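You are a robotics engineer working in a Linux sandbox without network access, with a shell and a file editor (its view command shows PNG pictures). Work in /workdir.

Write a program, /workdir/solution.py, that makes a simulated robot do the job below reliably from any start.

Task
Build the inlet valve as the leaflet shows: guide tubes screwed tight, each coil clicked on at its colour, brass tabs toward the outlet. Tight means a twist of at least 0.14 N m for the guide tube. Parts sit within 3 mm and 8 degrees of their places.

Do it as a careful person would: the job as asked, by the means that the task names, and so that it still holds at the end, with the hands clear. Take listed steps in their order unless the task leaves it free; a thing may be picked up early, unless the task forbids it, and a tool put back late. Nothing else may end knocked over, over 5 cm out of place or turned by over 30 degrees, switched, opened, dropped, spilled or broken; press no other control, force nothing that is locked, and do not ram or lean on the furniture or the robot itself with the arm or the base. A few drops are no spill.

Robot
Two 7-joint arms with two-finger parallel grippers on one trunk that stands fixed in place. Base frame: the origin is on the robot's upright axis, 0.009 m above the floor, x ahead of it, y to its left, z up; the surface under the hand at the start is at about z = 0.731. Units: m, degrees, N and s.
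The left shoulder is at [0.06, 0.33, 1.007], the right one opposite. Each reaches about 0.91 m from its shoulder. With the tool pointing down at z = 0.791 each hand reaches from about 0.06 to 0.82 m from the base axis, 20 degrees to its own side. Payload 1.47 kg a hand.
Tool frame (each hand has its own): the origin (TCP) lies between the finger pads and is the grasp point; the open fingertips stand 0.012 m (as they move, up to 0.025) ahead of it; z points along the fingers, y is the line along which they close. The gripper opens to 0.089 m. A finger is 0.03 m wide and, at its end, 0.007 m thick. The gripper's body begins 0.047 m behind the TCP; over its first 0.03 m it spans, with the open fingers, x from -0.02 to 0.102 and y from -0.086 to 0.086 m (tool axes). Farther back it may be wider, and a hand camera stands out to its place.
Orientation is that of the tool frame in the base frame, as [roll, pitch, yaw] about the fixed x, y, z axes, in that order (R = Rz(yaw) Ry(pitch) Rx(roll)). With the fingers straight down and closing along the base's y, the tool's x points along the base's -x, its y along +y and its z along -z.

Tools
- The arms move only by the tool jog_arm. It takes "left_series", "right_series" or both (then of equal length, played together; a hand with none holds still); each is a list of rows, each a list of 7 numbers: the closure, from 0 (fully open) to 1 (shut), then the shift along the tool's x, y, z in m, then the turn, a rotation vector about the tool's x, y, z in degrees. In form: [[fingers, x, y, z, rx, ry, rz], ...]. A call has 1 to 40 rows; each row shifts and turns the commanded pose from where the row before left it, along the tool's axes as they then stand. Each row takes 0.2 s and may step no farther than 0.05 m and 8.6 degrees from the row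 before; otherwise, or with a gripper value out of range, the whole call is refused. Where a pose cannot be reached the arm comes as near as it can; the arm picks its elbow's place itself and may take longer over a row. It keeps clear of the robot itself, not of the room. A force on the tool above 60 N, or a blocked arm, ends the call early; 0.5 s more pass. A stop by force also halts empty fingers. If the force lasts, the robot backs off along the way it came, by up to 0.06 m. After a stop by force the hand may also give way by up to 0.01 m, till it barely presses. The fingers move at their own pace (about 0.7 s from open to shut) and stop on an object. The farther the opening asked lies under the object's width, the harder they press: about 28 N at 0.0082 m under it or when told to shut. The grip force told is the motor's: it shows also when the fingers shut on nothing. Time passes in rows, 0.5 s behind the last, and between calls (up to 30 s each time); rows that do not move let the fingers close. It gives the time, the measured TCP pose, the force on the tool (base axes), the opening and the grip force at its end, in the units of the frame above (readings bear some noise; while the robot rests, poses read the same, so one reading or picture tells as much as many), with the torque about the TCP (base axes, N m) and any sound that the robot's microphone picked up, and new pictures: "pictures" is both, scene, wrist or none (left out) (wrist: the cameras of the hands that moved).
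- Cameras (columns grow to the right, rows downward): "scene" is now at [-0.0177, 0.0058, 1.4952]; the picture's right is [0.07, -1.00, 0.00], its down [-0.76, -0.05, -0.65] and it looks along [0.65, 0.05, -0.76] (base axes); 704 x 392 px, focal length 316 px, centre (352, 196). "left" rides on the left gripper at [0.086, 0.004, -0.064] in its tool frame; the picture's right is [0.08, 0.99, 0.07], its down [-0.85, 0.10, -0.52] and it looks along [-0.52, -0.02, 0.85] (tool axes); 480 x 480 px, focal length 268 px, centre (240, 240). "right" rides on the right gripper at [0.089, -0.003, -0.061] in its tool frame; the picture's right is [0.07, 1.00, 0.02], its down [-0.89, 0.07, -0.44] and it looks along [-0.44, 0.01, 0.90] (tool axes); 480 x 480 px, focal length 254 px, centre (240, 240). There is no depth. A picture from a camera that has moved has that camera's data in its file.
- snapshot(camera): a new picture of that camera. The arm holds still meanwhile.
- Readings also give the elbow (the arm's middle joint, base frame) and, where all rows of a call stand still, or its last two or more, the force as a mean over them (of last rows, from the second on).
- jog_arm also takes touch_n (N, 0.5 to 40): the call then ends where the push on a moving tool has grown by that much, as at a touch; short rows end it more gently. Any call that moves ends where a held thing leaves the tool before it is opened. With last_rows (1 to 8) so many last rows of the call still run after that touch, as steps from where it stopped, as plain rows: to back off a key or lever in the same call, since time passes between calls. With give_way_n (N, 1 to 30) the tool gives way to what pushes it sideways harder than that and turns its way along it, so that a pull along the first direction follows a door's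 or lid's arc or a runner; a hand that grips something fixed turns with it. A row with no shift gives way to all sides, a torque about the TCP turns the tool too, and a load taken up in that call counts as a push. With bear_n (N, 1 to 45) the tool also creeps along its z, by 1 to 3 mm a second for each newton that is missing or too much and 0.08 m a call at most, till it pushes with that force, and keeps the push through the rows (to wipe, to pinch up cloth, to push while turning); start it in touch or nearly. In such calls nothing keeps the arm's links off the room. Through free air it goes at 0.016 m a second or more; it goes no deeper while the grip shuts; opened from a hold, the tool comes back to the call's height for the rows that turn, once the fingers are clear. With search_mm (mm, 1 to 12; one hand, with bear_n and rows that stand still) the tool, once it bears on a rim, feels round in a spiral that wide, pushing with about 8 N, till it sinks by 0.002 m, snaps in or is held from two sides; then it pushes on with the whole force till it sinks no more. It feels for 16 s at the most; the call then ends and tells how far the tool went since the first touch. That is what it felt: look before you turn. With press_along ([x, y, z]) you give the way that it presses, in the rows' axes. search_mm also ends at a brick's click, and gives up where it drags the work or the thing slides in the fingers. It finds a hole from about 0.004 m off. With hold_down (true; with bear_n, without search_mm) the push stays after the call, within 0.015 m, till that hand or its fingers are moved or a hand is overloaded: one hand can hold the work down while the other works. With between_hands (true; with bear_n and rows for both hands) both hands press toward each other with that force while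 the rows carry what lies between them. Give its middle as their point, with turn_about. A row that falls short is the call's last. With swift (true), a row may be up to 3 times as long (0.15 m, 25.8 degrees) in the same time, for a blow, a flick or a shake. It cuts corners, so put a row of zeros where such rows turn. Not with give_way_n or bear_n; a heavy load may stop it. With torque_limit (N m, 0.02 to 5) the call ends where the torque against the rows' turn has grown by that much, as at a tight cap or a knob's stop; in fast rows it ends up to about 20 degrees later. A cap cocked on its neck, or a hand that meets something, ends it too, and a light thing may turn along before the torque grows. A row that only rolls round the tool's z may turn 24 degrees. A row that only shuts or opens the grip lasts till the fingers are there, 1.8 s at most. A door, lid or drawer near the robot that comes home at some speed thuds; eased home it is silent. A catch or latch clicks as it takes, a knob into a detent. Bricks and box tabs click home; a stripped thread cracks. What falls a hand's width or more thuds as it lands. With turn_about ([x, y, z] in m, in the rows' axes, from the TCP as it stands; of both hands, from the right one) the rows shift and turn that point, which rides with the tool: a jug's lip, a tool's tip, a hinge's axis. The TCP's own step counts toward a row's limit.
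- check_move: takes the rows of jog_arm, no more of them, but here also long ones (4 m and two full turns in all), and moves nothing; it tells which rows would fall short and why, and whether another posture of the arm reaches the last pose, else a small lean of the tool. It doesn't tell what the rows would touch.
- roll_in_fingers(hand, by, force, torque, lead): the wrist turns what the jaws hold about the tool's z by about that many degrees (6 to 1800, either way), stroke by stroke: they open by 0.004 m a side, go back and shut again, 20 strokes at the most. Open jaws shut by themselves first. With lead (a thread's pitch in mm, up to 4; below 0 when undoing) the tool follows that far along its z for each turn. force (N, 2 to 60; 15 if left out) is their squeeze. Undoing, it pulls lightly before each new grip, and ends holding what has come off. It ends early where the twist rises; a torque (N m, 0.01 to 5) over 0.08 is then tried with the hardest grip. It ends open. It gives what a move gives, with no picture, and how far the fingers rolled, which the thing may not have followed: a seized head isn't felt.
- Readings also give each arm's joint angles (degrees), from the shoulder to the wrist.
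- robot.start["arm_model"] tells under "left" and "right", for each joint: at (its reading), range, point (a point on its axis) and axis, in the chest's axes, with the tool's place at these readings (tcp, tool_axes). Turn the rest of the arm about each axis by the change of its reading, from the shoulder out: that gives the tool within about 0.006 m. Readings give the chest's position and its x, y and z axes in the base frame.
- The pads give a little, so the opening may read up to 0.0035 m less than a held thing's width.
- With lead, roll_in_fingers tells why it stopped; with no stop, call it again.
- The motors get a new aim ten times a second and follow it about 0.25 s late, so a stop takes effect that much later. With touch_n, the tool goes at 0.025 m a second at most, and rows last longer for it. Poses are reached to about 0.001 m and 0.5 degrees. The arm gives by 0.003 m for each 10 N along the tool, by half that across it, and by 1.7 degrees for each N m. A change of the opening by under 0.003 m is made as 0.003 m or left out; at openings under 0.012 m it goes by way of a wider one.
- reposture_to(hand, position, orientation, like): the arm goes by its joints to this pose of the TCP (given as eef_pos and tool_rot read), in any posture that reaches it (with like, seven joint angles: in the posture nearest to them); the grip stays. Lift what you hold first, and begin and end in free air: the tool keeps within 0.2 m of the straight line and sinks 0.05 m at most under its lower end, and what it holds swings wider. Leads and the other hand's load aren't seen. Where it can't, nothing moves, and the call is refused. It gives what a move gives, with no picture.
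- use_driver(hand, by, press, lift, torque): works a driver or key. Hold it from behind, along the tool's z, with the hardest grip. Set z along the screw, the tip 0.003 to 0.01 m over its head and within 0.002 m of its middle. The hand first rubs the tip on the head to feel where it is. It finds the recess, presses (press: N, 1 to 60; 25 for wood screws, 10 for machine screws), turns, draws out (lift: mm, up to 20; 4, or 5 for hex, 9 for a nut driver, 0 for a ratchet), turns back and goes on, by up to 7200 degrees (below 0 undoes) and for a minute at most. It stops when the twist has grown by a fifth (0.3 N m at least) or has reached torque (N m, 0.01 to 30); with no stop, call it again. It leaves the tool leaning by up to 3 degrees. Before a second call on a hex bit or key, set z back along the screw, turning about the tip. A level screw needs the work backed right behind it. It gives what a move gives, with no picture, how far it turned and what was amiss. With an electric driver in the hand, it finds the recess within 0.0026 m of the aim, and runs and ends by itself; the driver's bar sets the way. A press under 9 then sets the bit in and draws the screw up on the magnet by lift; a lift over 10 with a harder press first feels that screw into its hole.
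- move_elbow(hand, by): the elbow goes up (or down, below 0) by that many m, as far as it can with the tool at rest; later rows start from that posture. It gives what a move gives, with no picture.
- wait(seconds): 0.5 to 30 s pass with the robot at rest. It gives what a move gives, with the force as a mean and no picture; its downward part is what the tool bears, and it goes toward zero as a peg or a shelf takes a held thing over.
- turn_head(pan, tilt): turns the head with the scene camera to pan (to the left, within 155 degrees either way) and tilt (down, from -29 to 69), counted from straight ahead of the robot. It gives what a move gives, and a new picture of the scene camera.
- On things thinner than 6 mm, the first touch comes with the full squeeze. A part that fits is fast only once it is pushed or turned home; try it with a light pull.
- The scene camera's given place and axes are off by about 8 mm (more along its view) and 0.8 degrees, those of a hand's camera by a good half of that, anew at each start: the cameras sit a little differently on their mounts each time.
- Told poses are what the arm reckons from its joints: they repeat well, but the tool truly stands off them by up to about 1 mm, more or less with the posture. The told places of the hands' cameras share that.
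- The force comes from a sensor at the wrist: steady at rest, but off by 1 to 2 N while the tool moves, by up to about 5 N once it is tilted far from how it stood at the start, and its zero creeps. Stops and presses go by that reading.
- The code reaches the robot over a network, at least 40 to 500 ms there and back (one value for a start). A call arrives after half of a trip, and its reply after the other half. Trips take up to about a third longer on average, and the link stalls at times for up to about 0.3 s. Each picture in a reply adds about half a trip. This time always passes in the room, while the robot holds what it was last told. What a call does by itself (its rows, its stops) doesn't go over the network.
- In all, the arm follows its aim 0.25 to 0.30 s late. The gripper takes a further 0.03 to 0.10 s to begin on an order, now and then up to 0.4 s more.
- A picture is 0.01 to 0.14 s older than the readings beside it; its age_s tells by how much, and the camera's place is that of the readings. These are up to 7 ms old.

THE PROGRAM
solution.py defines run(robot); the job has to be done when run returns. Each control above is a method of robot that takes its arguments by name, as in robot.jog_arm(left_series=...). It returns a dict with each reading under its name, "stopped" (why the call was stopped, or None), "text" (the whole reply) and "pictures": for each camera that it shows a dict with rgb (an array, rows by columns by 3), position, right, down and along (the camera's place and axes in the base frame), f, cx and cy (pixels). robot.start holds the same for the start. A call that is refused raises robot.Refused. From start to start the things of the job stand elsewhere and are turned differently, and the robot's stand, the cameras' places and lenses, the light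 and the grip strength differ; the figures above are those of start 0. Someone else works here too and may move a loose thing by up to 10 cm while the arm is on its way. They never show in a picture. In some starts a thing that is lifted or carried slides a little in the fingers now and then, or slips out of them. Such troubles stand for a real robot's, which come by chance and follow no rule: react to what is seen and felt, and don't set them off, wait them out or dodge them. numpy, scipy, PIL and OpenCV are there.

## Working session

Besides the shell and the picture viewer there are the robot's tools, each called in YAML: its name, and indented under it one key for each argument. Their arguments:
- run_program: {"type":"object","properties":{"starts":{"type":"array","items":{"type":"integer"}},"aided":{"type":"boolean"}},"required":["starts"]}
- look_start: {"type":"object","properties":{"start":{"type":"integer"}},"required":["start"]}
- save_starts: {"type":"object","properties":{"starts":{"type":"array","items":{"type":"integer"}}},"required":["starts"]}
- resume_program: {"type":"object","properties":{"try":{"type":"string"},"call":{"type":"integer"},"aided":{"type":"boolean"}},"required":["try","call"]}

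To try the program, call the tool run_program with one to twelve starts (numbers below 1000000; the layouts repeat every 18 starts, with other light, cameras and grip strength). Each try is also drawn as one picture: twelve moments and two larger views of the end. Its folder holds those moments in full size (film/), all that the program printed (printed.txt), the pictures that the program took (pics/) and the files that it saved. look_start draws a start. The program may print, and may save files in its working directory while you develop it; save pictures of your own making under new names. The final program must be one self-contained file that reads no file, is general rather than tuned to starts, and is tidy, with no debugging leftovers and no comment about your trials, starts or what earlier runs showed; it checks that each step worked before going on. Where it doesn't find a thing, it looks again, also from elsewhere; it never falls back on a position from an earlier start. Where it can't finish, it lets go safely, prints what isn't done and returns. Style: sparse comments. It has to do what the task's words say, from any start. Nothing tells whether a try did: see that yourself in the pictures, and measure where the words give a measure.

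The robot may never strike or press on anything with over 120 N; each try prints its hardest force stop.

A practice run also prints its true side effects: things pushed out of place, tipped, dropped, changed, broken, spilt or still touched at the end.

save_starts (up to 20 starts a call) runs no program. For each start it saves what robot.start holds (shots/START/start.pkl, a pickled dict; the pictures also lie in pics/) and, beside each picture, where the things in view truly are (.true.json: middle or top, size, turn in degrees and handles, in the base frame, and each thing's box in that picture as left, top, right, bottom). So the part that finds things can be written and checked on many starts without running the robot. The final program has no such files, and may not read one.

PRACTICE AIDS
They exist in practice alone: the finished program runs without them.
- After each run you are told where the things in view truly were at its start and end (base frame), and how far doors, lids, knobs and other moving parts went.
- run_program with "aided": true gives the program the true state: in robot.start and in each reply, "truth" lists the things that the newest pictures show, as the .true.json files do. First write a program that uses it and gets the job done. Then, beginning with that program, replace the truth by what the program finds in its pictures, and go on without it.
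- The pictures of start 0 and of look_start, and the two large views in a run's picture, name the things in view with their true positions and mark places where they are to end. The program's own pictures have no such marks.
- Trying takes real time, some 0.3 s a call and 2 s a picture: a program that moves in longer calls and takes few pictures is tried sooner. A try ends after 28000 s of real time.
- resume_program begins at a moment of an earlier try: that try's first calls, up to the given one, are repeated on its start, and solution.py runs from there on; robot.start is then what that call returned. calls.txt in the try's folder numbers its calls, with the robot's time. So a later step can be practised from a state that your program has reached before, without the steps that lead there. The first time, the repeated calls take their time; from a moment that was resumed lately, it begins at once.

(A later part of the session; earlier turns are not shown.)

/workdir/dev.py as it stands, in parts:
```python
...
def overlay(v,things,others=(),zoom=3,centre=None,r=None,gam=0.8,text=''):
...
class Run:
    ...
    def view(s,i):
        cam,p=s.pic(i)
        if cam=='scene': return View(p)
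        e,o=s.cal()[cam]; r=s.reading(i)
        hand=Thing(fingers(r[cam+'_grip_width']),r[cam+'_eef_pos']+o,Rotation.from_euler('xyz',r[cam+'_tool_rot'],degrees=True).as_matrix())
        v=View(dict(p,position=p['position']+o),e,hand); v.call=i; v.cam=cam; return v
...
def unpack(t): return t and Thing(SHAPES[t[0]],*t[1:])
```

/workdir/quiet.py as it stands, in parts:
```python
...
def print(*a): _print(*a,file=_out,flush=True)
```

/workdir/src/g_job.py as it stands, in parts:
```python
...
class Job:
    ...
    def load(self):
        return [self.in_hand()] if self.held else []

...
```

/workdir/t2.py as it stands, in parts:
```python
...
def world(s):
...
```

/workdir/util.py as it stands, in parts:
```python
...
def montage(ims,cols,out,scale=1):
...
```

```bash
cd /workdir && cat src/g_job.py; cat wrap.py; cat dev.py; cat ed.py
```

```text
# ---- The job ----

BENCH_MIDDLE = np.array([0.6, 0.0, 0.735])
THREAD_PITCH, THREAD_TURN = 0.0015, 1280
SNUG, TIGHT = 0.06, 0.19
NUT, COIL_TOP = (3, 46), (29.9, 20.5)  # height of the fingertips and their opening, in mm
PECKS = [(0, 0), *((r * np.cos(a), r * np.sin(a)) for r in (0.8, 1.7) for a in np.radians((0, 180, 60, 240, 120, 300)))]


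class Job:
    def __init__(self, robot):
        self.robot = robot
        self.arms = [Arm(robot, 'left'), Arm(robot, 'right')]
        self.arm = None  # the one at work; the other is parked
        self.held = self.grip = None  # the part in its fingers, in the tool's frame
        self.regrip = False
        self.bench = self.planner = None

    # -- Getting about --

    def park(self, arm):
        middle = self.bench.valve.pos[1] if self.bench else 0
        goal = Pose(np.array([0.58, middle + arm.side * 0.33, 0.96]), arm.side * 30)
        if self.bench:
            arm.travel(goal, goal.pos[2], within=0.004)
        if not self.bench or abs(arm.joints[0] + arm.side * arm.bearing(goal.pos)) > 60:
            arm.unfold(replace(goal, psi=np.clip(arm.pose.psi, -90, 90)))

    def use(self, arm):
        if self.arm and self.arm is not arm:
            self.park(self.arm)
        self.arm = arm

    def travel(self, goal, **options):
        self.arm.travel(goal, self.bench.headroom() + (0.06 if self.held else 0.05), **options)

    def load(self):
        return [self.in_hand()] if self.held else []

    def in_hand(self):
        pose = self.arm.pose
        return replace(self.held, pos=pose.pos + pose.axes @ self.held.pos, axes=pose.axes @ self.held.axes)

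    def carrying_to(self, target):
        axes = target.axes @ self.held.axes.T
        return self.arm.pose_of(target.pos - axes @ self.held.pos, axes)

    # -- Looking --

    def look(self, point, roll, height, opening=FULL_OPENING, tilt=0):
        arm, point = self.arm, level(point, self.bench.table)
        hinge = turn(UP * arm.bearing(point)) @ (0, -1, 0)
        for lean in range(tilt, 31, 3):
            pose = Pose(point, arm.bearing(point) + arm.side * roll, hinge * lean)
            pose = pose.shifted(-pose.axes @ (0.03, 0, height)).at_height(point[2] + height)
            if arm.reaches(pose):
                break
        pose = arm.drawn_in(pose)
        while self.bench.clearance(pose.pos + hand_points(FULL_OPENING) @ pose.axes.T, self.bench.fixed) < 0.02:
            pose = pose.shifted((-0.01, 0, 0))
        arm.travel(pose, self.bench.headroom() + 0.045, opening=None if self.held else opening,
                   pictures='wrist', within=0.004)
        return arm.view()

    def nearest_arm(self, point):
        return min(self.arms, key=lambda arm: apart(arm.shoulder, point) - 0.05 * (arm is self.arm))

    def scan(self, point, radius=0.14):
        self.use(self.nearest_arm(point))
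        rolls = np.array([100, 0, -100]) * (1 if self.arm.joints[6] > 0 else -1)
        self.bench.take_stock([self.look(point, roll, 0.16) for roll in rolls], point, radius, self.load())

    def overview(self, stances, places):
        for pan, tilt in ((0, 48), (14, 40), (-14, 56)):
            self.robot.turn_head(pan=pan, tilt=tilt)
            view = View(self.robot.snapshot(camera='scene')['pictures']['scene'])
            thing, score = find(stances, [view], places, spread=(15, 15, 0, 0, 0, 10, 5))
            if score >= SURE:
                return thing
        return None

    def calibrate(self):
        """Fits the valve, its scale and how the hand cameras sit, from views all round it."""
        bench, shots, matches = self.bench, [], []
        for arm in self.arms:
            self.use(arm)
            arm.camera_error, arm.offset = np.zeros(6), np.zeros(3)
            for roll, height, opening, tilt in ((60, 0.17, 0.089, 0), (130, 0.11, 0.089, 0), (0, 0.11, 0.06, 24),
                                                (-60, 0.1, 0.04, 0), (-130, 0.11, 0.089, 0)):
                view = self.look(bench.valve.pos, roll, height, opening, tilt)
                stances = [Thing(VALVE, np.zeros(3), turn(UP * yaw) @ bench.valve.axes, size)
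                           for yaw in range(-6, 7, 2) for size in np.arange(0.84, 1.2, 0.025)]
                seen, score = find(stances, [view], disc(level(bench.valve.pos, bench.table), 0.055, 0.0015),
                                   spread=(5, 5, 5, 1, 1, 5, 3))
                if score < SURE:
                    raise Setback('the valve is not where it seemed to be')
                bench.valve.become(seen)
                shots.append((arm, view, replace(view.hand, shape=finger_outline(arm.width))))
                matches.append(view.match(seen, (), 2))
        start = Thing(VALVE, level(bench.valve.pos, bench.table), turn(UP * heading(bench.valve.axes[:, 0])))
        camera = {1: slice(10, 16), -1: slice(16, 22)}

        def valves(x):
            for arm, view, _ in shots:
                view.correct(x[camera[arm.side]])
            return [(view, start.moved(x[:7] - arm.side * np.r_[x[7:10], 0, 0, 0, 0]), ()) for arm, view, _ in shots]

        def with_fingers(x):
            return valves(x) + [(view, outline, None) for _, view, outline in shots]

        spread = (20, 20, 20, 0, 0, 5, 5, 1, 1, 1, *(8, 8, 8, 1, 1, 1) * 2)
        x = np.zeros(len(spread))
        for slack in (100, 10, 2):
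            x = solve(valves, x, spread, matches, slack)
        x = adjust(with_fingers, x, spread, (6, 4, 3, 2, 1.5))
        valves(x)
        for arm in self.arms:
            arm.camera_error, arm.offset = x[camera[arm.side]], arm.side * x[7:10] * MM
            arm.aim = arm.aim.shifted(arm.offset)
        bench.valve.become(start.moved(x[:7]))
        bench.table = bench.valve.pos[2]
        bench.read_labels([view for _, view, _ in shots])

    def prepare(self):
        for arm in self.arms:
            self.park(arm)
        valve = self.overview(headings(Thing(VALVE, np.zeros(3)), 6), disc(BENCH_MIDDLE, 0.35, 0.005))
        if not valve:
            raise Setback('the valve is not in sight')
        self.bench = Bench(valve)
        self.planner = Planner(self.bench, self.arms)
        for arm in self.arms:
            self.park(arm)
        leaflet = self.overview([Thing(LEAFLET, np.zeros(3), turn(UP * yaw) @ turn((63, 0, 0)), size)
                                 for yaw in range(-130, -49, 4) for size in (0.94, 1, 1.06)],
                                disc(valve.pos + (0.25, 0, 0), 0.25, 0.008))
        self.bench.fixed = [leaflet] if leaflet else []
        self.calibrate()
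        for arm in reversed(self.arms):
            self.use(arm)
            beside = self.bench.valve.pos + (0, arm.side * 0.27, 0)
            stances = headings(Thing(TRAY, np.zeros(3), size=self.bench.valve.size), 2)
            tray, score = find(stances, [self.look(beside, -90, 0.23)], disc(beside, 0.18, 0.003), [self.bench.valve])
            self.scan(tray.pos if score >= SURE else beside)

    def search(self):
        """Looks round the hand, then wider, until every part is accounted for."""
        bench, start = self.bench, self.arm.pose.pos
        points = [bench.valve.pos + (x, y, 0) for x in (0.02, -0.17) for y in (-0.38, -0.19, 0, 0.19, 0.38)]
        for point in [start, *sorted(points, key=lambda point: apart(point, start))]:
            self.scan(point)
            if all(thing.shape is TRAY for thing in bench.missing(self.load())):
                return

    # -- Handling --

    def pick(self, thing, way):
        self.use(way.arm)
        arm, bench, width = self.arm, self.bench, way.grip.opening(thing)
        pose = way.pose(thing)
        over = max(pose.pos[2] + 0.05, *(other.top + 0.036 for other in bench.loose))
        self.travel(arm.drawn_in(pose.at_height(over)), opening=width + JAW_ROOM, pictures='wrist', within=0.003)
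        views = [arm.view()]
        if not bench.confirm(thing, views):
            raise Setback(f'the {thing.name} is not where it was')
        pose = way.pose(thing)
        arm.go(pose.shifted(UP * 0.04))
        if arm.feel(pose.pos[2] - 0.0005, 4, step=0.004, rest=3, pictures='wrist'):
            raise Setback(f'the fingers met something beside the {thing.name}')
        if not bench.confirm(thing, [arm.view()], (1, 1, 0, 0, 0, 1, 0)):
            raise Setback(f'the {thing.name} is not between the fingers')
        arm.jog(opening=width - thing.shape.squeeze * MM, rest=4, pictures='wrist')
        self.held = replace(thing, pos=(thing.pos - arm.pose.pos) @ arm.pose.axes * (1, 0, 1),
                            axes=way.pose(thing).axes.T @ thing.spun(way.spin).axes)
        self.grip, self.regrip = way.grip, False
        bench.loose.remove(thing)
        self.check_hand(arm.view())
        if not arm.jog(arm.aim.shifted(UP * 0.04), step=0.01):
            raise Setback(arm.stopped)

    def holding(self):
        width = self.grip.opening(self.held)
        return self.arm.grip > 2 and 0.5 * width < self.arm.width < width + 0.002

    def check_hand(self, view):
        if not self.holding():
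            raise Setback(f'the {self.held.name} is not in the fingers')
        fit(self.in_hand(), [view], (), (2, 0.3, 2, 0, 5, 0, 0), axes=self.arm.pose.axes)

    def let_go(self, width):
        arm = self.arm
        arm.jog(opening=width + JAW_ROOM, rest=2)
        self.held = None
        arm.go(arm.drawn_in(arm.aim.shifted(UP * 0.03)), arm.drawn_in(arm.aim.shifted(UP * 0.06)),
               step=0.015, pictures='wrist', within=0.003)

    def set_down(self, target):
        arm, pose = self.arm, self.carrying_to(target)
        self.travel(pose.shifted(UP * 0.04), pictures='wrist')
        self.check_hand(arm.view())
        if not (arm.feel(pose.pos[2] + 0.005, 4, step=0.004) or arm.feel(pose.pos[2] - 0.01, 3)):
            raise Setback('nothing under the part to put it on')
        self.bench.loose.append(replace(target, pos=level(self.in_hand().pos, target.pos[2])))
        self.let_go(self.grip.opening(target))

    def centre(self, point):
        """The arm steps by whole millimetres; a slight lean brings a short part's foot the rest of the way."""
        arm = self.arm
        for _ in range(4):
            part = self.in_hand()
            off = (point - part.pos) * (1, 1, 0)
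            shift, lean = np.trunc(off / MM + 0.2 * np.sign(off)) * MM, np.zeros(3)
            if part.shape.entry < 20 and not shift.any() and norm(off) > 0.00025 and part.tilt < 1.8:
                lean = np.degrees(np.cross(off, UP) / (arm.pose.pos[2] - part.pos[2]))
            if not (shift.any() or lean.any()):
                return
            arm.jog(Pose(arm.aim.pos + shift, arm.aim.psi, arm.aim.lean + lean), rest=2)

    def insert(self, side, spin):
        """Brings the held part down into its seat, or to where it has to be screwed or clicked."""
        arm, bench, part = self.arm, self.bench, self.held.shape
        unit = bench.valve.size * MM
        pose = self.carrying_to(bench.seat(part, side).spun(spin))
        self.travel(arm.drawn_in(pose.shifted(UP * (part.entry * unit + 0.03))), pictures='wrist', within=0.003)
        view = arm.view()
        self.check_hand(view)
        if not bench.track_valve([view], self.load()):
            raise Setback('the valve is not where it was')
        seat = bench.seat(part, side).spun(spin)
        pose = self.carrying_to(seat)
        rest = pose.pos[2] + part.rest * unit
        for peck in PECKS:
            aside = turn(UP * pose.psi) @ (*peck, 0) * MM
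            over = pose.shifted(aside + UP * (part.entry * unit + 0.003))
            arm.travel(over, over.pos[2] + 0.004, within=0.002, step=0.01)
            self.centre(seat.pos + aside)
            for force in (2.5, 6):
                if arm.feel(rest - 0.003 - force * MM, force, step=0.0013) and arm.pose.pos[2] < rest + 0.0018:
                    return
                if arm.pose.pos[2] > over.pos[2] - 0.0055:
                    break
        self.regrip = True
        raise Setback(f'the {self.held.name} does not go into its seat')

    def mount(self, side, spin):
        bench, part, self.arm.heard = self.bench, self.held.shape, ''
        self.insert(side, spin)
        bench.mounted.append((part, side))
        if part.rest and 'snap' not in self.arm.heard:
            bench.unfastened.append((part, side))
        self.let_go(self.grip.opening(self.held))
        self.check_seat()

    def check_seat(self):
        bench, views = self.bench, [self.arm.view()]
        if bench.track_valve(views) or bench.refind_valve(views):
            *others, seat = bench.assembly()
            seat = replace(seat, pos=seat.world(UP * seat.shape.rest * bool(bench.unfastened)))
            seen = fit(seat, views, others, (2, 2, 0, 5, 5, 5, 0))
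            support(seen, views, others)

    # -- Fastening --

    def hover(self, part, side, way):
        """Looks at a placed part from above and gives its true place."""
        bench = self.bench
        self.use(way.arm)
        seat = bench.seat(part, side)
        self.travel(self.arm.drawn_in(way.pose(seat).at_height(bench.headroom() + 0.05)), pictures='wrist',
                    opening=way.grip.opening(seat) + JAW_ROOM, within=0.003)
        if not bench.track_valve([self.arm.view()]):
            raise Setback('the valve is not where it was')
        seat = bench.seat(part, side)
        return replace(seat, pos=seat.world(UP * part.rest))

    def tighten(self, pivot):
        arm, at_stop = self.arm, False
        for _ in range(14):
            if arm.torque[2] >= TIGHT:
                return True
            if arm.force[2] < 4:
                arm.jog(arm.aim.shifted(-UP * 0.002), rest=2)
                if arm.torque[2] >= TIGHT:
                    return True
            if at_stop:
                arm.jog(arm.aim.swung(-0.5, pivot), rest=2)
            else:
                at_stop = not arm.jog(arm.aim.swung(-8, pivot), swing=0.7, torque_limit=0.24 - max(arm.torque[2], 0))
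        return arm.torque[2] >= TIGHT

    def screw(self, side):
        bench = self.bench
        way = self.planner.best_way(bench.seat(TUBE, side), *NUT, swing=40)
        tube = self.hover(TUBE, side, way)
        arm, base, width = self.arm, way.pose(tube), way.grip.opening(tube)
        others = [thing for thing in bench.around(tube.pos, 0.13) if apart(thing.pos, tube.pos) > MM]
        ends = []
        for stride in (-6, 6):
            angle = 0
            while True:
                pose = base.swung(angle + stride, tube.pos)
                if not arm.reaches(pose) or self.planner.room(pose.shifted(-UP * 0.005), width, others) < 0.002:
                    break
                angle += stride
            ends.append(angle)
        arm.go(base.shifted(UP * 0.06))
        if arm.feel(base.pos[2], 4, step=0.004):
            raise Setback('the fingers met something beside the guide tube')
        turned, snug = 0, False
        while turned < 1.6 * THREAD_TURN:
            sunk = base.shifted(-UP * THREAD_PITCH * min(turned, THREAD_TURN) / 360)
            back = [*np.arange(arm.pose.psi - base.psi, ends[1], 16), ends[1]]
            arm.go(*(sunk.swung(a, tube.pos) for a in back), within=0.0013, swing=24, swift=True)
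            arm.jog(opening=width - (0.01 if snug else 0.005), rest=2)
            if snug and self.tighten(tube.pos):
                self.let_go(width)
                return
            start = arm.aim.shifted(-UP * 0.001)
            arc = [start.swung(-a, tube.pos).shifted(-UP * THREAD_PITCH * a / 360)
                   for a in np.arange(0, ends[1] - ends[0] + 1, 7.8)]
            snug = arm.torque[2] > SNUG or not arm.jog(*arc, torque_limit=SNUG) or arm.torque[2] > SNUG
            turned += start.psi - arm.pose.psi
            arm.jog(opening=width + JAW_ROOM, rest=1)
        raise Setback('the guide tube does not get tight')

    def click(self, side):
        way = self.planner.best_way(self.bench.seat(COIL, side), *COIL_TOP)
        coil = self.hover(COIL, side, way)
        arm, pose = self.arm, way.pose(coil)
        arm.heard = ''
        arm.go(pose.shifted(UP * 0.012), opening=way.grip.opening(coil), within=0.001)
        for force, step in ((14, 0.001), (22, 0.001), (31, 0.001), (40, 0.002)):
            arm.feel(arm.pose.pos[2] - 0.038, force, step)
            if 'snap' in arm.heard:
                arm.go(pose.shifted(UP * 0.01), step=0.005, within=0.004)
                self.let_go(way.grip.opening(coil))
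                return
        raise Setback('the coil does not click on')

    # -- The course of the work --

    def advance(self, part):
        bench, planner = self.bench, self.planner
        if bench.unfastened:
            (self.screw if part is TUBE else self.click)(bench.unfastened[0][1])
            bench.unfastened.clear()
            self.check_seat()
        elif not self.held:
            takes = {thing: planner.ways(thing, top_grips(part)) for thing in bench.loose if thing.shape is part}
            self.pick(*planner.next_move(part, takes)[:2])
        else:
            takes = {self.in_hand(): {(self.arm, self.grip): Way(self.arm, self.grip)}}
            _, _, give, target, side = planner.next_move(part, takes, self.regrip)
            if side:
                self.mount(side, give.spin)
            else:
                self.set_down(target.spun(give.spin))

    def back_off(self):
        arm = self.arm
        if self.held and not self.holding():
            self.held = None
        if not self.held:
            arm.jog(opening=arm.width + 0.008, rest=2)
        arm.aim = arm.pose
        arm.jog(arm.drawn_in(arm.pose.at_height(max(arm.pose.pos[2], self.bench.headroom() + 0.06))), step=0.015)

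    def build(self):
        self.prepare()
        bench = self.bench
        for attempt in range(4):
            try:
                if attempt or bench.missing([]):
                    self.search()
                for part in STEPS:
                    while bench.open_sides(part) or any(part is other for other, _ in bench.unfastened):
                        self.advance(part)
                return
            except Setback:
                self.back_off()


def run(robot):
    Job(robot).build()


# ======== practice-only logging ========
import pickle as _pk, sys as _sys, time as _time, traceback as _tb
_out=None; _calls=[]; _truth=[]; _job=[None]; _events=[]; _extra={}
def _log(*a): print(*a,file=_out,flush=True)
def _who(d=2):
    f=_sys._getframe(d); n=[]
    while f and f.f_code.co_name not in('run',):
        c=f.f_code.co_name
        if not c.startswith(('_','<')) and c not in('jog','advance','build','travel','prepare'): n.append(c)
        f=f.f_back
    return '.'.join(n[::-1])
def _f(a,k=1,n=1): return '['+' '.join(f'{x*k:.{n}f}' for x in a)+']'
def _vs_truth(t):
    key={'valve body':'body'}.get(t.shape.name,t.name if t.shape is COIL else t.shape.name)
    c=t.world((0,7.5*(t.shape is COIL),t.shape.height/2))
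    T=[x for x in _truth if key in x['name']]
    if not T: return ''
    x=min(T,key=lambda x:norm(c-x['centre']))
    return f"dT {_f(c-x['centre'],1000)}"+(f" {wrap(heading(t.axes[:,0])-x['yaw'],t.shape.period):.1f}" if t.shape.period else '')+(f" Ttilt {x['tilt']}" if x['tilt'] else '')
def _pack(t): return t and (t.shape.name,t.pos,t.axes,t.size,t.colour)
class _Robot:
    def __init__(s,r):
        s.r=r; s.start=r.start; s.Refused=r.Refused; s._keep('start',{},r.start)
    def _keep(s,name,kw,r):
        q=dict(r)
        if r.get('pictures'):
            for p in r['pictures'].values(): p['call']=len(_calls)
            q['pictures']={c:{k:v for k,v in p.items() if k!='rgb'} for c,p in r['pictures'].items()}
        _calls.append((name,kw,q))
        if r.get('truth'): _truth[:]=r['truth']
    def __getattr__(s,name):
        def _call(**kw):
            try: r=getattr(s.r,name)(**kw)
            except s.Refused as e:
                _log('REFUSED',name,e); _calls.append((name,kw,str(e))); raise
            s._keep(name,kw,r); h=kw.get('hand') or ('left' if 'left_series' in kw else 'right' if 'right_series' in kw else None)
            if h:
                x=[l[:75] for l in r['text'].split('\n') if not l.startswith(('chest','head','left_','right_','t:','left joints','right joints'))]
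                _log(len(_calls)-1,h[0],_who(),r['t'],_f(r[h+'_eef_pos'],1000),'j',_f(r[h+'_joint angles'],1,0),'F',_f(r[h+'_contact_force']),'Tz',r[h+'_torque'][2],'w',round(r[h+'_grip_width']*1000,1),r[h+'_grasp_force'],*[l.replace('the force on the tool changed by as much','FORCE') for l in x])
            return r
        return _call
_View=View.__init__
def _view(s,picture,*a,**k): _View(s,picture,*a,**k); s.call=picture.get('call')
View.__init__=_view
def _vp(views): return [(v.call,v.eye,v.axes) for v in views]
_support,_fit,_find=support,fit,find
def support(thing,views,others=()):
    q=_support(thing,views,others); w=_who()
    if 'find' not in w.split('.'):
        _log('    SUP',w,thing.name,f'{q:.2f}',_f(thing.pos,1000),_vs_truth(thing)); _events.append(('sup',w,_pack(thing),q,_vp(views)))
    return q
def fit(thing,views,others=(),spread=ON_FLOOR,reaches=(3,2,1.5),axes=np.eye(3)):
    t=_fit(thing,views,others,spread,reaches,axes); w=_who()
    if 'find' not in w.split('.'):
        _log('    FIT',w,t.name,'d',_f((t.pos-thing.pos)@axes,1000),_f(turn_vector(t.axes@thing.axes.T)@axes),f'{_support(thing,views,others):.2f} {_support(t,views,others):.2f}',_vs_truth(t) if 'hand' in w else '')
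        if 'hand' in w: _events.append(('fit',w,_pack(t),0,_vp(views)))
    return t
def find(stances,views,*a,**k):
    t0=_time.process_time(); t,q=_find(stances,views,*a,**k)
    _log('    FIND',_who(),stances[0].name,f'{q:.2f}',*((_f(t.pos,1000),f'tilt {t.tilt:.0f} s {t.size:.3f}',_vs_truth(t)) if t else ()),f'{_time.process_time()-t0:.1f}s'); _events.append(('find',_who(),_pack(t),q,_vp(views)))
    return t,q
_next=Planner.next_move
def _next_move(s,*a):
    t0=_time.process_time(); m=_next(s,*a); thing,take,give,target,side=m
    _log('PLAN',thing.name,take.arm.name,'side',side,'tilt',take.grip.tilt,'hold',take.grip.hold,'cost %.1f %.1f'%(take.cost,give.cost),'roll %.0f %.0f'%(take.arm.roll(take.pose(thing)),take.arm.roll(give.pose(target))),f'{_time.process_time()-t0:.1f}s')
    return m
Planner.next_move=_next_move
def _sb(s,*a): Exception.__init__(s,*a); _log('SETBACK',_who(),*a)
Setback.__init__=_sb
_cal=Job.calibrate
def _calibrate(s):
    _cal(s); _extra['cal']={a.name:(a.camera_error,a.offset) for a in s.arms}; _log('CAL',*[_f(a.camera_error,1,2) for a in s.arms],_f(s.arms[0].offset,1000,2),'s %.4f'%s.bench.valve.size,_vs_truth(s.bench.valve),'hot',s.bench.hot_side)
Job.calibrate=_calibrate
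_ins=Job.insert
def _insert(s,side,spin):
    _ins(s,side,spin); t=s.in_hand(); seat=s.bench.seat(t.shape,side); _log('INS',t.name,_f(t.pos-seat.world(UP*t.shape.rest),1000),_vs_truth(t))
Job.insert=_insert
_run=run
def run(robot):
    global _out
    _out=open('out.txt','w')
    try: _run(_Robot(robot))
    except Exception as e:
        _log(_tb.format_exc()); print('FAILED',repr(e))
    finally: _pk.dump(dict(calls=_calls,events=_events,**_extra),open('log.pkl','wb'))
import sys,pickle,glob,os,json,time
for f in sorted(glob.glob('/workdir/src/*.py')): exec(compile(open(f).read(),f,'exec'))
from util import montage, load, crop
def overlay(v,things,others=(),zoom=3,centre=None,r=None,gam=0.8,text=''):
    im=(255*(v.rgb/255.)**gam).astype(np.uint8)
    if centre is None: o=np.zeros(2); size=(im.shape[1]*zoom,im.shape[0]*zoom)
    else: o=v.project(np.array(centre))-r; size=(2*r*zoom,2*r*zoom)
    M=np.array([[zoom,0,zoom*(0.5-o[0])-0.5],[0,zoom,zoom*(0.5-o[1])-0.5]])
    im=cv2.warpAffine(im,M,(int(size[0]),int(size[1])),flags=cv2.INTER_CUBIC)
    for t in things:
        P,n=v.outline(t,[x for x in others if x is not t])
        for u in (v.project(t.world(P))-o)*zoom:
            cv2.circle(im,(int(u[0]*16-8),int(u[1]*16-8)),10,(255,0,255),-1,cv2.LINE_AA,4)
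    if v.hand: im=im[::-1,::-1].copy()
    cv2.putText(im,text,(3,14),0,0.45,(255,255,0),1,cv2.LINE_AA)
    return im
np.set_printoptions(precision=2,suppress=True,linewidth=200)
SHAPES={s.name:s for s in (VALVE,TRAY,LEAFLET,*STEPS)}
class Run:
    def __init__(s,n,st='*'):
        s.dir=glob.glob(f'/workdir/runs/{int(n):03d}_start{st}')[0] if not isinstance(n,str) else n; L=pickle.load(open(s.dir+'/log.pkl','rb')); s.calls,s.events=L['calls'],L['events']; s.extra=L
        s.files={}
        for cam in ('scene','left','right'):
            F=sorted(glob.glob(s.dir+f'/pics/*_{cam}.png'),key=lambda f:int(os.path.basename(f).split('_')[0]))
            I=[i for i,(n,k,r) in enumerate(s.calls) if not isinstance(r,str) and cam in (r.get('pictures') or {})]
            for i,f in zip(I[::-1],F[::-1]): s.files[i,cam]=f
    def pic(s,i):
        cam=list(s.calls[i][2]['pictures'])[0]
        return cam,dict(s.calls[i][2]['pictures'][cam],rgb=cv2.imread(s.files[i,cam])[:,:,::-1].copy())
    def reading(s,i):
        while 'left_eef_pos' not in s.calls[i][2]: i-=1
        return s.calls[i][2]
    def cal(s):
        if 'cal' in s.extra: return s.extra['cal']
        l=[l for l in open(s.dir+'/out.txt') if l.startswith('CAL')][0]
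        a=[np.array(x.split(']')[0].split(),float) for x in l.split('[')[1:4]]
        return dict(left=(a[0],a[2]*MM),right=(a[1],-a[2]*MM))
    def view(s,i):
        cam,p=s.pic(i)
        if cam=='scene': return View(p)
        e,o=s.cal()[cam]; r=s.reading(i)
        hand=Thing(fingers(r[cam+'_grip_width']),r[cam+'_eef_pos']+o,Rotation.from_euler('xyz',r[cam+'_tool_rot'],degrees=True).as_matrix())
        v=View(dict(p,position=p['position']+o),e,hand); v.call=i; v.cam=cam; return v
    def ev(s,i): return [(k,w,unpack(t),q) for k,w,t,q,V in s.events if any(v[0]==i for v in V)]
def unpack(t): return t and Thing(SHAPES[t[0]],*t[1:])
def sub(f,a,b):
    if '/' not in f and not f.endswith('.py'):
        import glob; f=glob.glob(f'/workdir/src/{f}_*.py')[0]
    s=open(f).read(); assert s.count(a)==1,(f,a,s.count(a)); open(f,'w').write(s.replace(a,b))
def block(f,start,end,new):
    """replace from start up to (not including) end"""
    import glob; f=glob.glob(f'/workdir/src/{f}_*.py')[0] if not f.endswith('.py') else f
    s=open(f).read(); assert s.count(start)==1,(start,s.count(start)); i=s.index(start); j=s.index(end,i+len(start)) if end else len(s)
    open(f,'w').write(s[:i]+new+s[j:])
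```

```bash
cd /workdir && for s in 114 115 117 123; do echo == $s; grep -n -B3 -m2 "other arm" runs/018_start$s/out.txt | cut -c1-250; grep CAL runs/018_start$s/out.txt | cut -c1-10; grep " park" runs/018_start$s/out.txt | tail -2 | cut -c1-200; done; python -c "
import pickle
s=pickle.load(open('shots/0/start.pkl','rb')); print(s['arm_model']['left']); print(s.keys())"
```

```text
== 114
229-SETBACK pick.go the left arm falls short
230-114 l back_off 407.4 [560.8 -124.9 866.8] j [29 49 22 64 -16 69 9] F [1.5 7.0 1.1] Tz 0.42 w 27.6 0.0
231-115 l back_off 408.3 [560.6 -124.6 869.7] j [29 49 22 64 -16 70 9] F [2.3 7.0 -2.0] Tz 0.42 w 27.6 0.1
232:116 l search.scan.use.park.go 410.1 [555.8 -117.6 898.6] j [31 52 22 52 -14 83 8] F [1.3 1.6 -1.1] Tz 0.2 w 27.6 0.1 left hand out of reach, approached as far as the arm can: row 3 (row 3: the stops so far: 1 stopped in row 4 (left hand): the arm
233:SETBACK search.scan.use.park.go stopped in row 4 (left hand): the arm was blocked (hand on the other arm); the commanded pose is now the measured one
CAL [-1.60
5 l park.go 14.9 [579.6 455.1 959.8] j [-1 13 -14 102 4 65 14] F [0.0 -0.2 -0.3] Tz -0.02 w 88.8 0.0
6 r park.go 20.7 [579.9 -205.0 959.7] j [16 12 -3 103 1 64 43] F [0.0 -0.2 0.1] Tz 0.0 w 88.8 0.0
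== 115
CAL [2.77 
5 l park.go 16.0 [580.0 197.3 960.3] j [17 13 -3 102 1 65 44] F [0.2 -0.2 -0.1] Tz 0.0 w 88.8 0.1
6 r park.go 21.1 [580.0 -463.4 961.2] j [-2 13 -14 102 3 65 13] F [-0.2 -0.2 0.1] Tz 0.0 w 88.8 0.0
== 117
CAL [-2.04
5 l park.go 13.5 [580.3 446.3 960.2] j [-0 12 -13 103 3 65 15] F [-0.1 0.0 0.3] Tz 0.0 w 88.8 0.0
6 r park.go 18.5 [580.1 -212.4 960.3] j [16 12 -3 103 1 65 42] F [-0.1 -0.2 0.2] Tz 0.01 w 88.8 0.1
== 123
CAL [-3.53
5 l park.go 15.5 [579.6 462.9 960.0] j [-1 13 -14 102 3 65 13] F [0.0 0.0 0.0] Tz 0.0 w 88.8 0.2
6 r park.go 19.8 [579.1 -196.7 960.2] j [7 13 8 102 -2 65 46] F [0.1 -0.1 0.2] Tz 0.01 w 88.8 0.1
{'at': [72.43, -25.7, -44.03, 127.34, -18.42, 72.69, -142.89], 'range': [[-175.0, 175.0], [-116.0, 118.0], [-175.0, 175.0], [-3.0, 181.0], [-175.0, 175.0], [-95.0, 178.0], [-175.0, 175.0]], 'point': [[0.06, 0.33, 0.0], [0.06, 0.33, 0.0], [0.0216, 0.4511, 0.264], [0.0667, 0.4297, 0.2804], [0.3599, 0.2391, 0.2483], [0.3599, 0.2391, 0.2483], [0.4204, 0.1934, 0.1512]], 'axis': [[0.0, 0.0, -1.0], [0.9533, 0.302, 0.0], [0.131, -0.4135, -0.901], [0.4963, 0.8141, -0.3015], [-0.7618, 0.5749, 0.2986], [0.6024, 0.7982, 0.0], [0.0009, -0.0007, 1.0]], 'slides': [False, False, False, False, False, False, False], 'tcp': [0.4203, 0.1935, 0.0014], 'tool_axes': [[-1.0, -0.0011, 0.0009], [-0.0011, 1.0, 0.0007], [-0.0009, 0.0007, -1.0]]}
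dict_keys(['stopped', 'text', 't', 'left_eef_pos', 'left_tool_rot', 'left_contact_force', 'left_torque', 'left_grip_width', 'left_grasp_force', 'left_joint angles', 'left_elbow', 'right_eef_pos', 'right_tool_rot', 'right_contact_force', 'right_torque', 'right_grip_width', 'right_grasp_force', 'right_joint angles', 'right_elbow', 'chest position', 'chest axes', 'head pan, tilt', 'pictures', 'arm_model'])
```

```bash
cd /workdir && cat t2.py; cat tr.py; cat util.py; cat summ.py; cat dist.py
```

```text
from dev import *
import summ
class R: pass
SH={'filter screen':FILTER,'diaphragm':DIAPHRAGM,'plunger':PLUNGER,'guide tube':TUBE,'red coil':COIL,'blue coil':COIL,'white parts tray':TRAY,'beige parts tray':TRAY}
def world(s):
    T=[]
    for k in (s,s+18,s+36,s+54,s+72,s+90):
        if os.path.exists(f'shots/{k}'):
            for t in summ.things(k):
                if not any(o['name']==t['name'] and apart(np.array(o['centre']),np.array(t['centre']))<0.02 for o in T): T.append(t)
    V=[t for t in T if 'body' in t['name']][0]; z=V['size'][0]/0.17
    b=Bench(Thing(VALVE,level(V['centre'],V['foot_top_z'][0]),turn(UP*V['yaw']),z)); b.hot_side=-1
    for t in T:
        if t['name'] in SH:
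            sh=SH[t['name']]; th=Thing(sh,level(t['centre'],b.table+(0.004 if sh is not TRAY else 0)),turn(UP*t['yaw']),z,t['name'].split()[0] if sh is COIL else getattr(sh,'colours',[''])[0])
            if sh is COIL: th.pos=th.world((0,-7.5,0))
            b.loose.append(th)
    r=R(); r.start=pickle.load(open(f'shots/{s}/start.pkl','rb'))
    return b,Planner(b,[Arm(r,'left'),Arm(r,'right')])
if __name__=='__main__':
  for s in range(18):
    b,p=world(s); out=[]; t0=time.time()
    for part in STEPS:
        for _ in range(5):
            th=[t for t in b.loose if t.shape is part]
            if not th: break
            try: t,take,give,target,side=p.next_move(part,{t:p.ways(t,top_grips(part)) for t in th})
            except Setback as e: out.append('FAIL '+part.name); break
            out.append(f"{part.name[0]}{take.arm.name[0].upper()}{'*' if not side else ''}{take.grip.tilt or ''}{'^' if take.grip.hold>part.hold else ''}({take.cost:.0f},{give.cost:.0f})")
            b.loose.remove(t)
            if side: b.mounted.append((part,side))
            else: b.loose.append(target)
    print(s,' '.join(out),round(time.time()-t0))
"""tr.py RUN name c0 c1 : truth of a thing and the tool over calls"""
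import sys,pickle,glob,numpy as np
def runpath(r): return glob.glob('/workdir/runs/%03d_start%s'%(int(r.split(':')[0]),(r+':*').split(':')[1]))[0]
if __name__=='__main__':
    L=pickle.load(open(runpath(sys.argv[1])+'/log.pkl','rb'))['calls']
    for i in range(int(sys.argv[3]),min(int(sys.argv[4])+1,len(L))):
        n,kw,r=L[i]
        if isinstance(r,str) or not r.get('truth'): continue
        h='left' if 'left_series' in kw or kw.get('hand')=='left' else 'right'
        T=[t for t in r['truth'] if sys.argv[2] in t['name']]
        if h+'_eef_pos' in r:
            p=np.array(r[h+'_eef_pos']); T=sorted(T,key=lambda t:np.linalg.norm(p-t['centre']))[:1]
            print(i,h,p,r[h+'_tool_rot'],bool(r.get('pictures')),[(t['centre'],t['yaw'],t['tilt']) for t in T])
import json, numpy as np, cv2, glob, os, pickle
def load(path):
    j=json.load(open(path.replace('.png','.json')))
    p={k:(np.array(v) if isinstance(v,list) else v) for k,v in j.items()}
    p['rgb']=cv2.imread(path)[:,:,::-1].copy()
    return p
def ray(p,u,v):
    return p['along']+p['right']*(u-p['cx'])/p['f']+p['down']*(v-p['cy'])/p['f']
def onz(p,u,v,z):
    d=ray(p,u,v); return p['position']+d*(z-p['position'][2])/d[2]
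def proj(p,X):
    d=np.asarray(X)-p['position']; w=d@p['along']
    return np.stack([p['cx']+p['f']*(d@p['right'])/w,p['cy']+p['f']*(d@p['down'])/w],-1)
def montage(ims,cols,out,scale=1):
    h=max(i.shape[0] for i in ims); w=max(i.shape[1] for i in ims)
    rows=(len(ims)+cols-1)//cols
    M=np.zeros((rows*h,cols*w,3),np.uint8)
    for k,i in enumerate(ims):
        if i.ndim==2: i=np.dstack([i]*3)
        M[k//cols*h:k//cols*h+i.shape[0],k%cols*w:k%cols*w+i.shape[1]]=i
    if scale!=1: M=cv2.resize(M,None,fx=scale,fy=scale,interpolation=cv2.INTER_CUBIC if scale>1 else cv2.INTER_AREA)
    cv2.imwrite(out,M[:,:,::-1])
def rect(p,c,yaw,half,res,z):
    n=int(2*half/res); g=(np.arange(n)-n/2+0.5)*res
    X,Y=np.meshgrid(g,-g); a=np.radians(yaw)
    P=np.stack([c[0]+X*np.cos(a)-Y*np.sin(a),c[1]+X*np.sin(a)+Y*np.cos(a),0*X+z],-1)
    uv=(proj(p,P)-0.5).astype(np.float32)
    return cv2.remap(p['rgb'],uv[...,0],uv[...,1],cv2.INTER_CUBIC)
def grid(im,half,res,step=0.01):
    im=im.copy(); n=im.shape[0]
    for k in range(-int(half/step),int(half/step)+1):
        q=int(n/2+k*step/res)
        if 0<=q<n:
            col=(255,255,0) if k==0 else (0,255,255)
            im[q,::4]=col; im[::4,q]=col
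    return im
def crop(p,X,r=40,z=6,gain=1):
    u,v=proj(p,X); M=np.array([[-z,0,z*(u+r)],[0,-z,z*(v+r)]],float)
    return np.clip(cv2.warpAffine(p['rgb'],M,(2*r*z,2*r*z),flags=cv2.INTER_CUBIC)*float(gain),0,255).astype(np.uint8)
import json,pickle,glob,sys,os
import numpy as np, cv2
def things(s):
    out=[]
    for c in ('scene','left','right'):
        for th in json.load(open(f'shots/{s}/pics/000_{c}.true.json'))['things']:
            if not any(o['name']==th['name'] and o['centre']==th['centre'] for o in out): out.append(th)
    return out
if __name__=='__main__':
  for s in map(int,sys.argv[1:]):
    d=pickle.load(open(f'shots/{s}/start.pkl','rb'))
    print('---',s,d['left_eef_pos'],d['right_eef_pos'],d['head pan, tilt'])
    for th in things(s):
        print('  ',th['name'],th['centre'],th['size'][0],th['yaw'],th['tilt'],th['foot_top_z'][0])
"""disturbances seen in the truth of aided runs"""
from dev import *
for d in sorted(sum([glob.glob(f'runs/{a}*') for a in sys.argv[1:]],[])):
    C=pickle.load(open(d+'/log.pkl','rb'))['calls']; rel=None; known=[]
    for i,(n,kw,r) in enumerate(C):
        if isinstance(r,str) or 'left_eef_pos' not in r or not r.get('truth'): continue
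        h='left' if 'left_series' in kw or kw.get('hand')=='left' else 'right'
        p=np.array(r[h+'_eef_pos']); A=Rotation.from_euler('xyz',r[h+'_tool_rot'],degrees=True).as_matrix()
        T=[t for t in r['truth'] if not any(k in t['name'] for k in ('tray','body','leaflet'))]
        now=None
        if T and r[h+'_grasp_force']>2:
            t=min(T,key=lambda t:norm((t['centre']-p)@A-(0,0,0.022))+0.03*(bool(rel) and t['name']!=rel[0])); q=(t['centre']-p)@A*1000
            if norm(q-(0,0,22))<25: now=(t['name'],q,t['tilt']-np.degrees(np.arccos(-A[2,2])),np.degrees(np.arccos(-A[2,2])))
        if rel and now and rel[0]==now[0] and (norm(rel[1]-now[1])>1.5 or abs(rel[2]-now[2])>2): print(d[5:],i,'SLIDE',now[0],np.round(now[1]-rel[1],1),'tilt %.0f'%(now[2]-rel[2]),'touch' if 'touch_n' in kw else '','stop' if r['stopped'] else '','F',r[h+'_grasp_force'])
        if r.get('stopped') and 'left the tool' in r['stopped']: print(d[5:],i,'LEFT',rel and rel[0],p,r[h+'_grip_width'],r[h+'_grasp_force'],r.get('heard'),[(t['centre'],t['tilt']) for t in T if rel and t['name']==rel[0]])
        rel=now
        for t in r['truth']:
            same=[k for k in known if k['name']==t['name']]; cap=2 if t['name'] in ('diaphragm','plunger','filter screen','guide tube') else 1
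            k=min(same,key=lambda k:norm(np.subtract(k['centre'],t['centre'])),default=None); dd=k and norm(np.subtract(k['centre'],t['centre']))
            if k is None or (dd>0.004 and len(same)<cap): known.append(dict(t))
            elif dd>0.004:
                if norm(p-t['centre'])>0.075: print(d[5:],i,'MOVED',t['name'],k['centre'],t['centre'],t['tilt'],'tool',p)
                if cap==1: k.update(t)
                else: known.append(dict(t))
```

```bash
cd /workdir && cat > e2.py <<'E'
from dev import *
for s in (114,115,117,123):
    r=Run(18,s); n=0
    for i,(name,kw,q) in enumerate(r.calls):
        if not isinstance(q,str) and 'out of reach' in q['text']:
            print(s,i,'L',q['left_eef_pos'],q['left_tool_rot'],q['left_joint angles'],'R',q['right_eef_pos'],q['right_tool_rot'],q['right_joint angles'])
            print('   ',[l for l in q['text'].split('\n') if 'out of reach' in l][0][:300]); n+=1
            if n>0: break
E
python e2.py; python t2.py
```

```text
114 88 L [0.5696, -0.1222, 0.8642] [-179.8, -0.1, -41.7] [31.0, 51.0, 19.1, 60.5, -15.9, 70.7, 7.0] R [0.5774, -0.2073, 0.9568] [-179.5, -0.1, -30.3] [14.5, 12.0, -1.4, 103.9, 0.6, 63.7, 43.2]
    left hand out of reach, approached as far as the arm can: row 8 (row 8: the arm would meet the other arm; short by 0.038 m and 3.0 degrees)
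115 107 L [0.5782, 0.201, 0.961] [-180.0, -0.3, 30.4] [8.1, 12.4, 6.6, 102.7, -1.8, 64.8, 45.6] R [0.582, 0.1096, 0.8624] [179.9, 0.5, 40.5] [31.6, 51.6, 15.8, 58.9, -13.0, 71.5, 5.3]
    right hand out of reach, approached as far as the arm can: row 7 (row 7: the arm would meet the other arm; short by 0.017 m and 1.0 degrees)
117 77 L [0.6014, -0.1405, 0.856] [-179.7, -5.2, -29.1] [32.2, 56.6, 18.9, 53.0, -18.6, 67.8, 19.6] R [0.5809, -0.2249, 0.9605] [-179.9, 0.0, -29.6] [4.6, 12.1, 7.4, 103.1, -1.6, 64.8, 42.1]
    left hand out of reach, approached as far as the arm can: row 8 (row 8: the arm would meet the other arm; short by 0.038 m and 1.0 degrees)
123 105 L [0.6041, -0.0976, 0.8599] [-179.8, -0.1, -54.6] [31.9, 53.6, 12.2, 55.3, -10.5, 71.9, -12.1] R [0.5798, -0.19, 0.9601] [180.0, 0.1, -29.9] [4.2, 13.7, 12.1, 101.3, -3.1, 65.3, 47.1]
    left hand out of reach, approached as far as the arm can: row 8 (row 8: the arm would meet the other arm; short by 0.004 m and 1.0 degrees)
0 fR(1,0) fL(1,1) dL(0,0) dR(0,0) pL(0,0) pR(0,0) gR(0,0) gL(0,0) cR6(3,5) cL*(0,0) cR(0,0) 9
1 fL(0,0) fR(0,0) dR(0,0) dL6(3,2) pL(0,0) pR(0,3) gL(0,0) gR(0,3) cR*(0,0) cL(0,1) cL*(0,0) cR(0,3) 9
2 fL(0,1) fR(0,1) dR(0,0) dL(2,0) pL(0,0) pR(0,0) gR(0,0) gL(0,0) cR(0,0) cL(1,0) 7
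3 fR(0,1) fL(0,4) dR(0,0) dL*(0,0) dR(0,2) pR(0,0) pL12(5,8) gR(0,0) gL*(0,0) gR(0,3) cR(0,3) cL*(2,0) cR(0,0) 7
4 fR(0,0) fL(0,1) dR(0,0) dL6(2,5) pR(0,1) pL6(2,5) gR(0,1) gL6(2,5) cR12(5,8) cL*(0,0) cR(0,1) 5
5 fL(0,1) fR(1,0) dR(0,0) dL(0,0) pR(0,0) pL(0,0) gR(0,0) gL(0,0) cR(2,0) cL*(0,1) cL(1,0) 8
6 fL(1,1) fR(1,1) dL(0,0) dL^(3,2) pL(0,0) pL(0,0) gL(0,0) gR6(2,4) cL(1,0) cR6(3,6) 6
7 fL(0,0) fR(8,1) dR(0,0) dL6(2,2) pR(0,0) pR(3,0) gR(0,0) gL6(2,2) cR(2,0) cR12(5,5) 6
8 fR(0,0) fL(9,1) dL(0,0) dR(0,2) pL(0,0) pR(0,3) gL(0,0) gR(0,3) cL(3,0) cR(0,5) 7
9 fL(0,1) dL(0,0) dL6(5,2) pL(0,0) gL(0,0) gR12(5,5) cL(1,0) cR*(0,0) cL(0,0) 5
10 fR(1,0) fL(0,1) dR(0,0) dL(0,0) pR(0,0) pL(0,0) gL(0,0) gR(2,0) cR(0,0) cL(1,0) 6
11 fR(0,1) fL(0,1) dL(0,0) dR^(2,2) pR(0,0) pL(0,0) gR(0,0) gL(0,0) cR(2,0) cL6(3,4) 7
12 fR(0,0) fL(0,1) dR(0,0) dL(2,0) pR(0,0) pL(0,0) gL(0,0) gR(0,0) cR(0,0) cL(2,0) 7
13 fR(0,1) fL(0,1) dR(0,2) dL6(2,4) pR(0,3) pL6(2,4) gR(0,2) gL6(2,4) cL6(3,5) cR*-12(7,5) cR(0,3) 5
14 fR(0,0) fL-6(13,3) dL(0,0) dR(2,0) pL(0,0) pR(0,0) gR(0,0) gL(0,0) cL(2,0) cR(1,4) 8
15 fL(0,0) fR*(1,0) fL(0,0) dL(0,0) dL(2,0) pL18(9,7) gL(0,0) gR*(0,0) gL(0,0) cL(0,2) cR*(1,0) cL(0,0) 5
16 fL(0,0) fR*(0,0) fL(0,0) dL(0,0) dL^(2,2) pL(0,0) pL6(6,2) gL(0,0) gL18(9,7) cL(0,2) cR*12(5,5) cL(0,0) 6
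17 fL(0,0) fR(0,1) dR(0,0) dL(1,0) pL(0,0) pR(0,0) gR(0,0) gL(0,0) cR(1,0) cL(1,1) 6
```

```bash
cd /workdir && grep -n "check_hand" runs/018_start121/out.txt runs/018_start112/out.txt | cut -c1-200 | sed 's/runs.018_//;s/out.txt//' | grep -v "filter\|diaph"; ls runs/018_start121 runs/018_start121/film
```

```text
start121/:226:    FIT pick.check_hand plunger d [0.3 -0.1 -0.8] [-0.0 -0.7 0.0] 0.52 0.58 dT [1.9 0.5 0.7] Ttilt 1
start121/:230:    FIT mount.insert.check_hand plunger d [-0.6 -0.3 0.6] [0.0 -0.3 -0.0] 0.45 0.53 dT [-0.5 0.2 -0.5]
start121/:251:    FIT pick.check_hand plunger d [-0.4 -0.0 0.1] [-0.0 -0.4 -0.0] 0.36 0.38 dT [0.4 0.6 -0.5] Ttilt 1
start121/:255:    FIT mount.insert.check_hand plunger d [0.0 -0.1 0.6] [0.0 1.5 -0.0] 0.39 0.40 dT [0.5 0.0 -0.7] Ttilt 1
start121/:278:    FIT pick.check_hand grey guide tube d [-0.5 0.1 0.7] [-0.0 0.9 0.0] 0.45 0.50 dT [-0.8 0.3 -0.8]
start121/:282:    FIT mount.insert.check_hand grey guide tube d [-0.4 -0.1 1.0] [0.0 0.8 0.0] 0.47 0.59 dT [-0.1 0.2 -0.6]
start121/:353:    FIT pick.check_hand grey guide tube d [-0.4 0.1 0.5] [-0.0 0.7 -0.0] 0.42 0.45 dT [-0.5 0.2 -0.9]
start121/:357:    FIT mount.insert.check_hand grey guide tube d [-0.7 0.3 0.7] [-0.0 0.7 0.0] 0.37 0.53 dT [-0.2 0.2 -0.7] Ttilt 1
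start121/:441:    FIT pick.check_hand red coil d [-0.8 -0.1 0.7] [-0.0 -0.4 0.0] 0.67 0.69 dT [-0.4 0.5 -0.3] -0.1
start121/:445:    FIT mount.insert.check_hand red coil d [0.4 -0.1 2.4] [-0.0 1.0 -0.0] 0.17 0.36 dT [0.4 0.2 1.3] 0.4 Ttilt 1
start121/:502:    FIT set_down.check_hand red coil d [-0.1 0.3 1.4] [-0.0 1.4 0.0] 0.19 0.23 dT [0.2 -0.3 3.2] -0.0 Ttilt 1
start121/:516:    FIT pick.check_hand red coil d [-0.2 -0.0 -0.0] [0.0 -0.1 -0.0] 0.66 0.69 dT [-0.1 -0.6 -0.4] -0.0
start121/:520:    FIT mount.insert.check_hand red coil d [-0.5 0.0 0.6] [0.0 -0.3 -0.0] 0.60 0.64 dT [-0.5 -0.4 -0.9] -0.5
start112/:262:    FIT pick.check_hand plunger d [-0.4 0.2 -0.6] [-0.0 -2.8 0.0] 0.42 0.50 dT [-0.1 -0.4 -0.8] Ttilt 1
start112/:266:    FIT mount.insert.check_hand plunger d [-0.6 0.1 0.3] [0.0 -1.0 0.0] 0.44 0.55 dT [-0.7 -0.7 -1.6]
start112/:287:    FIT pick.check_hand plunger d [-1.6 -0.4 -0.5] [-0.0 -3.8 0.0] 0.41 0.50 dT [-1.8 0.0 -0.9] Ttilt 2
start112/:291:    FIT mount.insert.check_hand plunger d [-0.6 -0.2 0.8] [-0.0 0.6 0.0] 0.35 0.38 dT [-0.4 0.3 -2.8] Ttilt 1
start112/:314:    FIT pick.check_hand grey guide tube d [-0.4 -0.2 0.5] [0.0 0.8 0.0] 0.42 0.46 dT [-0.8 0.4 -2.4]
start112/:318:    FIT mount.insert.check_hand grey guide tube d [-0.0 -0.2 1.3] [0.0 0.9 -0.0] 0.31 0.56 dT [-0.8 0.4 -2.1]
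start112/:373:    FIT pick.check_hand grey guide tube d [-0.5 0.3 0.8] [0.0 0.2 -0.0] 0.44 0.52 dT [-1.3 -0.4 -2.4]
start112/:377:    FIT mount.insert.check_hand grey guide tube d [-0.5 0.3 0.7] [-0.0 -0.1 0.0] 0.49 0.60 dT [-1.0 0.5 -1.7]
start112/:452:    FIT pick.check_hand red coil d [0.1 -0.1 0.0] [-0.0 -0.4 0.0] 0.56 0.64 dT [-0.0 0.6 -1.4] -0.3
start112/:472:    FIT pick.check_hand red coil d [0.2 0.3 -0.1] [0.0 -0.2 -0.0] 0.56 0.64 dT [-0.4 0.6 -1.4] 0.5
start112/:476:    FIT mount.insert.check_hand red coil d [-0.4 0.1 0.3] [-0.0 -0.5 0.0] 0.54 0.59 dT [-0.7 -0.4 -1.7] 0.2
start112/:511:    FIT pick.check_hand blue coil d [0.6 -0.3 -0.5] [0.0 -0.3 -0.0] 0.53 0.60 dT [-0.8 -0.4 -0.8] -0.7
start112/:516:    FIT set_down.check_hand blue coil d [0.5 0.1 0.1] [-0.0 -0.2 0.0] 0.45 0.70 dT [-0.3 -0.4 -1.7] -0.3 Ttilt 1
start112/:532:    FIT pick.check_hand blue coil d [0.0 0.2 0.3] [-0.0 0.4 -0.0] 0.55 0.59 dT [-0.0 0.4 -1.6] -0.5
start112/:536:    FIT mount.insert.check_hand blue coil d [-1.3 -0.2 0.2] [-0.0 0.2 -0.0] 0.12 0.19 dT [-0.6 0.2 3.6] 0.4
start112/:614:    FIT set_down.check_hand blue coil d [-1.3 0.1 0.7] [-0.0 -2.0 0.0] 0.11 0.15 dT [0.0 0.5 10.6] 0.0 Ttilt 2
start112/:627:    FIT pick.check_hand blue coil d [0.9 -0.0 -0.1] [0.0 -0.1 -0.0] 0.35 0.61 dT [0.6 0.5 -1.2] -0.3
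start112/:631:    FIT mount.insert.check_hand blue coil d [-0.2 0.4 0.2] [0.0 -0.4 0.0] 0.53 0.65 dT [-0.8 0.2 -1.5] -0.0
start112/:678:    FIT set_down.check_hand blue coil d [0.2 -0.0 0.5] [-0.0 -0.2 -0.0] 0.19 0.26 dT [-0.5 0.2 0.8] -0.2 Ttilt 1
start112/:692:    FIT pick.check_hand blue coil d [0.2 0.1 -0.5] [-0.0 0.1 -0.0] 0.46 0.60 dT [0.5 0.1 -0.8] 0.3
start112/:696:    FIT mount.insert.check_hand blue coil d [-0.8 -0.1 0.4] [0.0 -0.0 -0.0] 0.58 0.65 dT [-0.1 0.3 -1.4] -0.2 Ttilt 1
runs/018_start121:
calls.txt
film
film.png
log.pkl
out.txt
pics
printed.txt
solution.py

runs/018_start121/film:
00_0s.png
01_22s.png
02_50s.png
03_92s.png
04_181s.png
05_263s.png
06_330s.png
07_460s.png
08_652s.png
09_857s.png
10_956s.png
11_1107s.png
```

```bash
cd /workdir && cat > e2.py <<'E'
from dev import *
r=Run(18,112); ims=[]
E=[(w,unpack(t),V[0][0]) for k,w,t,q,V in r.events if k=='fit']
for w,t,i in E: print(i,w,t.name)
sel=[0,1,6,7,10,11,14,15]
names={}
for k,(w,t,i) in enumerate(E):
    if 'insert' in w and (t.name not in names): names[t.name]=k
for k in names.values():
    for w,t,i in E[k-1:k+1]:
        v=r.view(i); c=v.hand.world((0,0,20))
        ims.append(overlay(v,[],zoom=2,centre=c,r=90,text=f'{i} {w}'))
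montage(ims,4,'pics/a.png')
E
rm -f pics/a.png; python e2.py | tail -12
```

```text
248 pick.check_hand red coil
250 mount.insert.check_hand red coil
270 pick.check_hand blue coil
273 set_down.check_hand blue coil
283 pick.check_hand blue coil
285 mount.insert.check_hand blue coil
356 set_down.check_hand blue coil
363 pick.check_hand blue coil
365 mount.insert.check_hand blue coil
405 set_down.check_hand blue coil
413 pick.check_hand blue coil
415 mount.insert.check_hand blue coil
```

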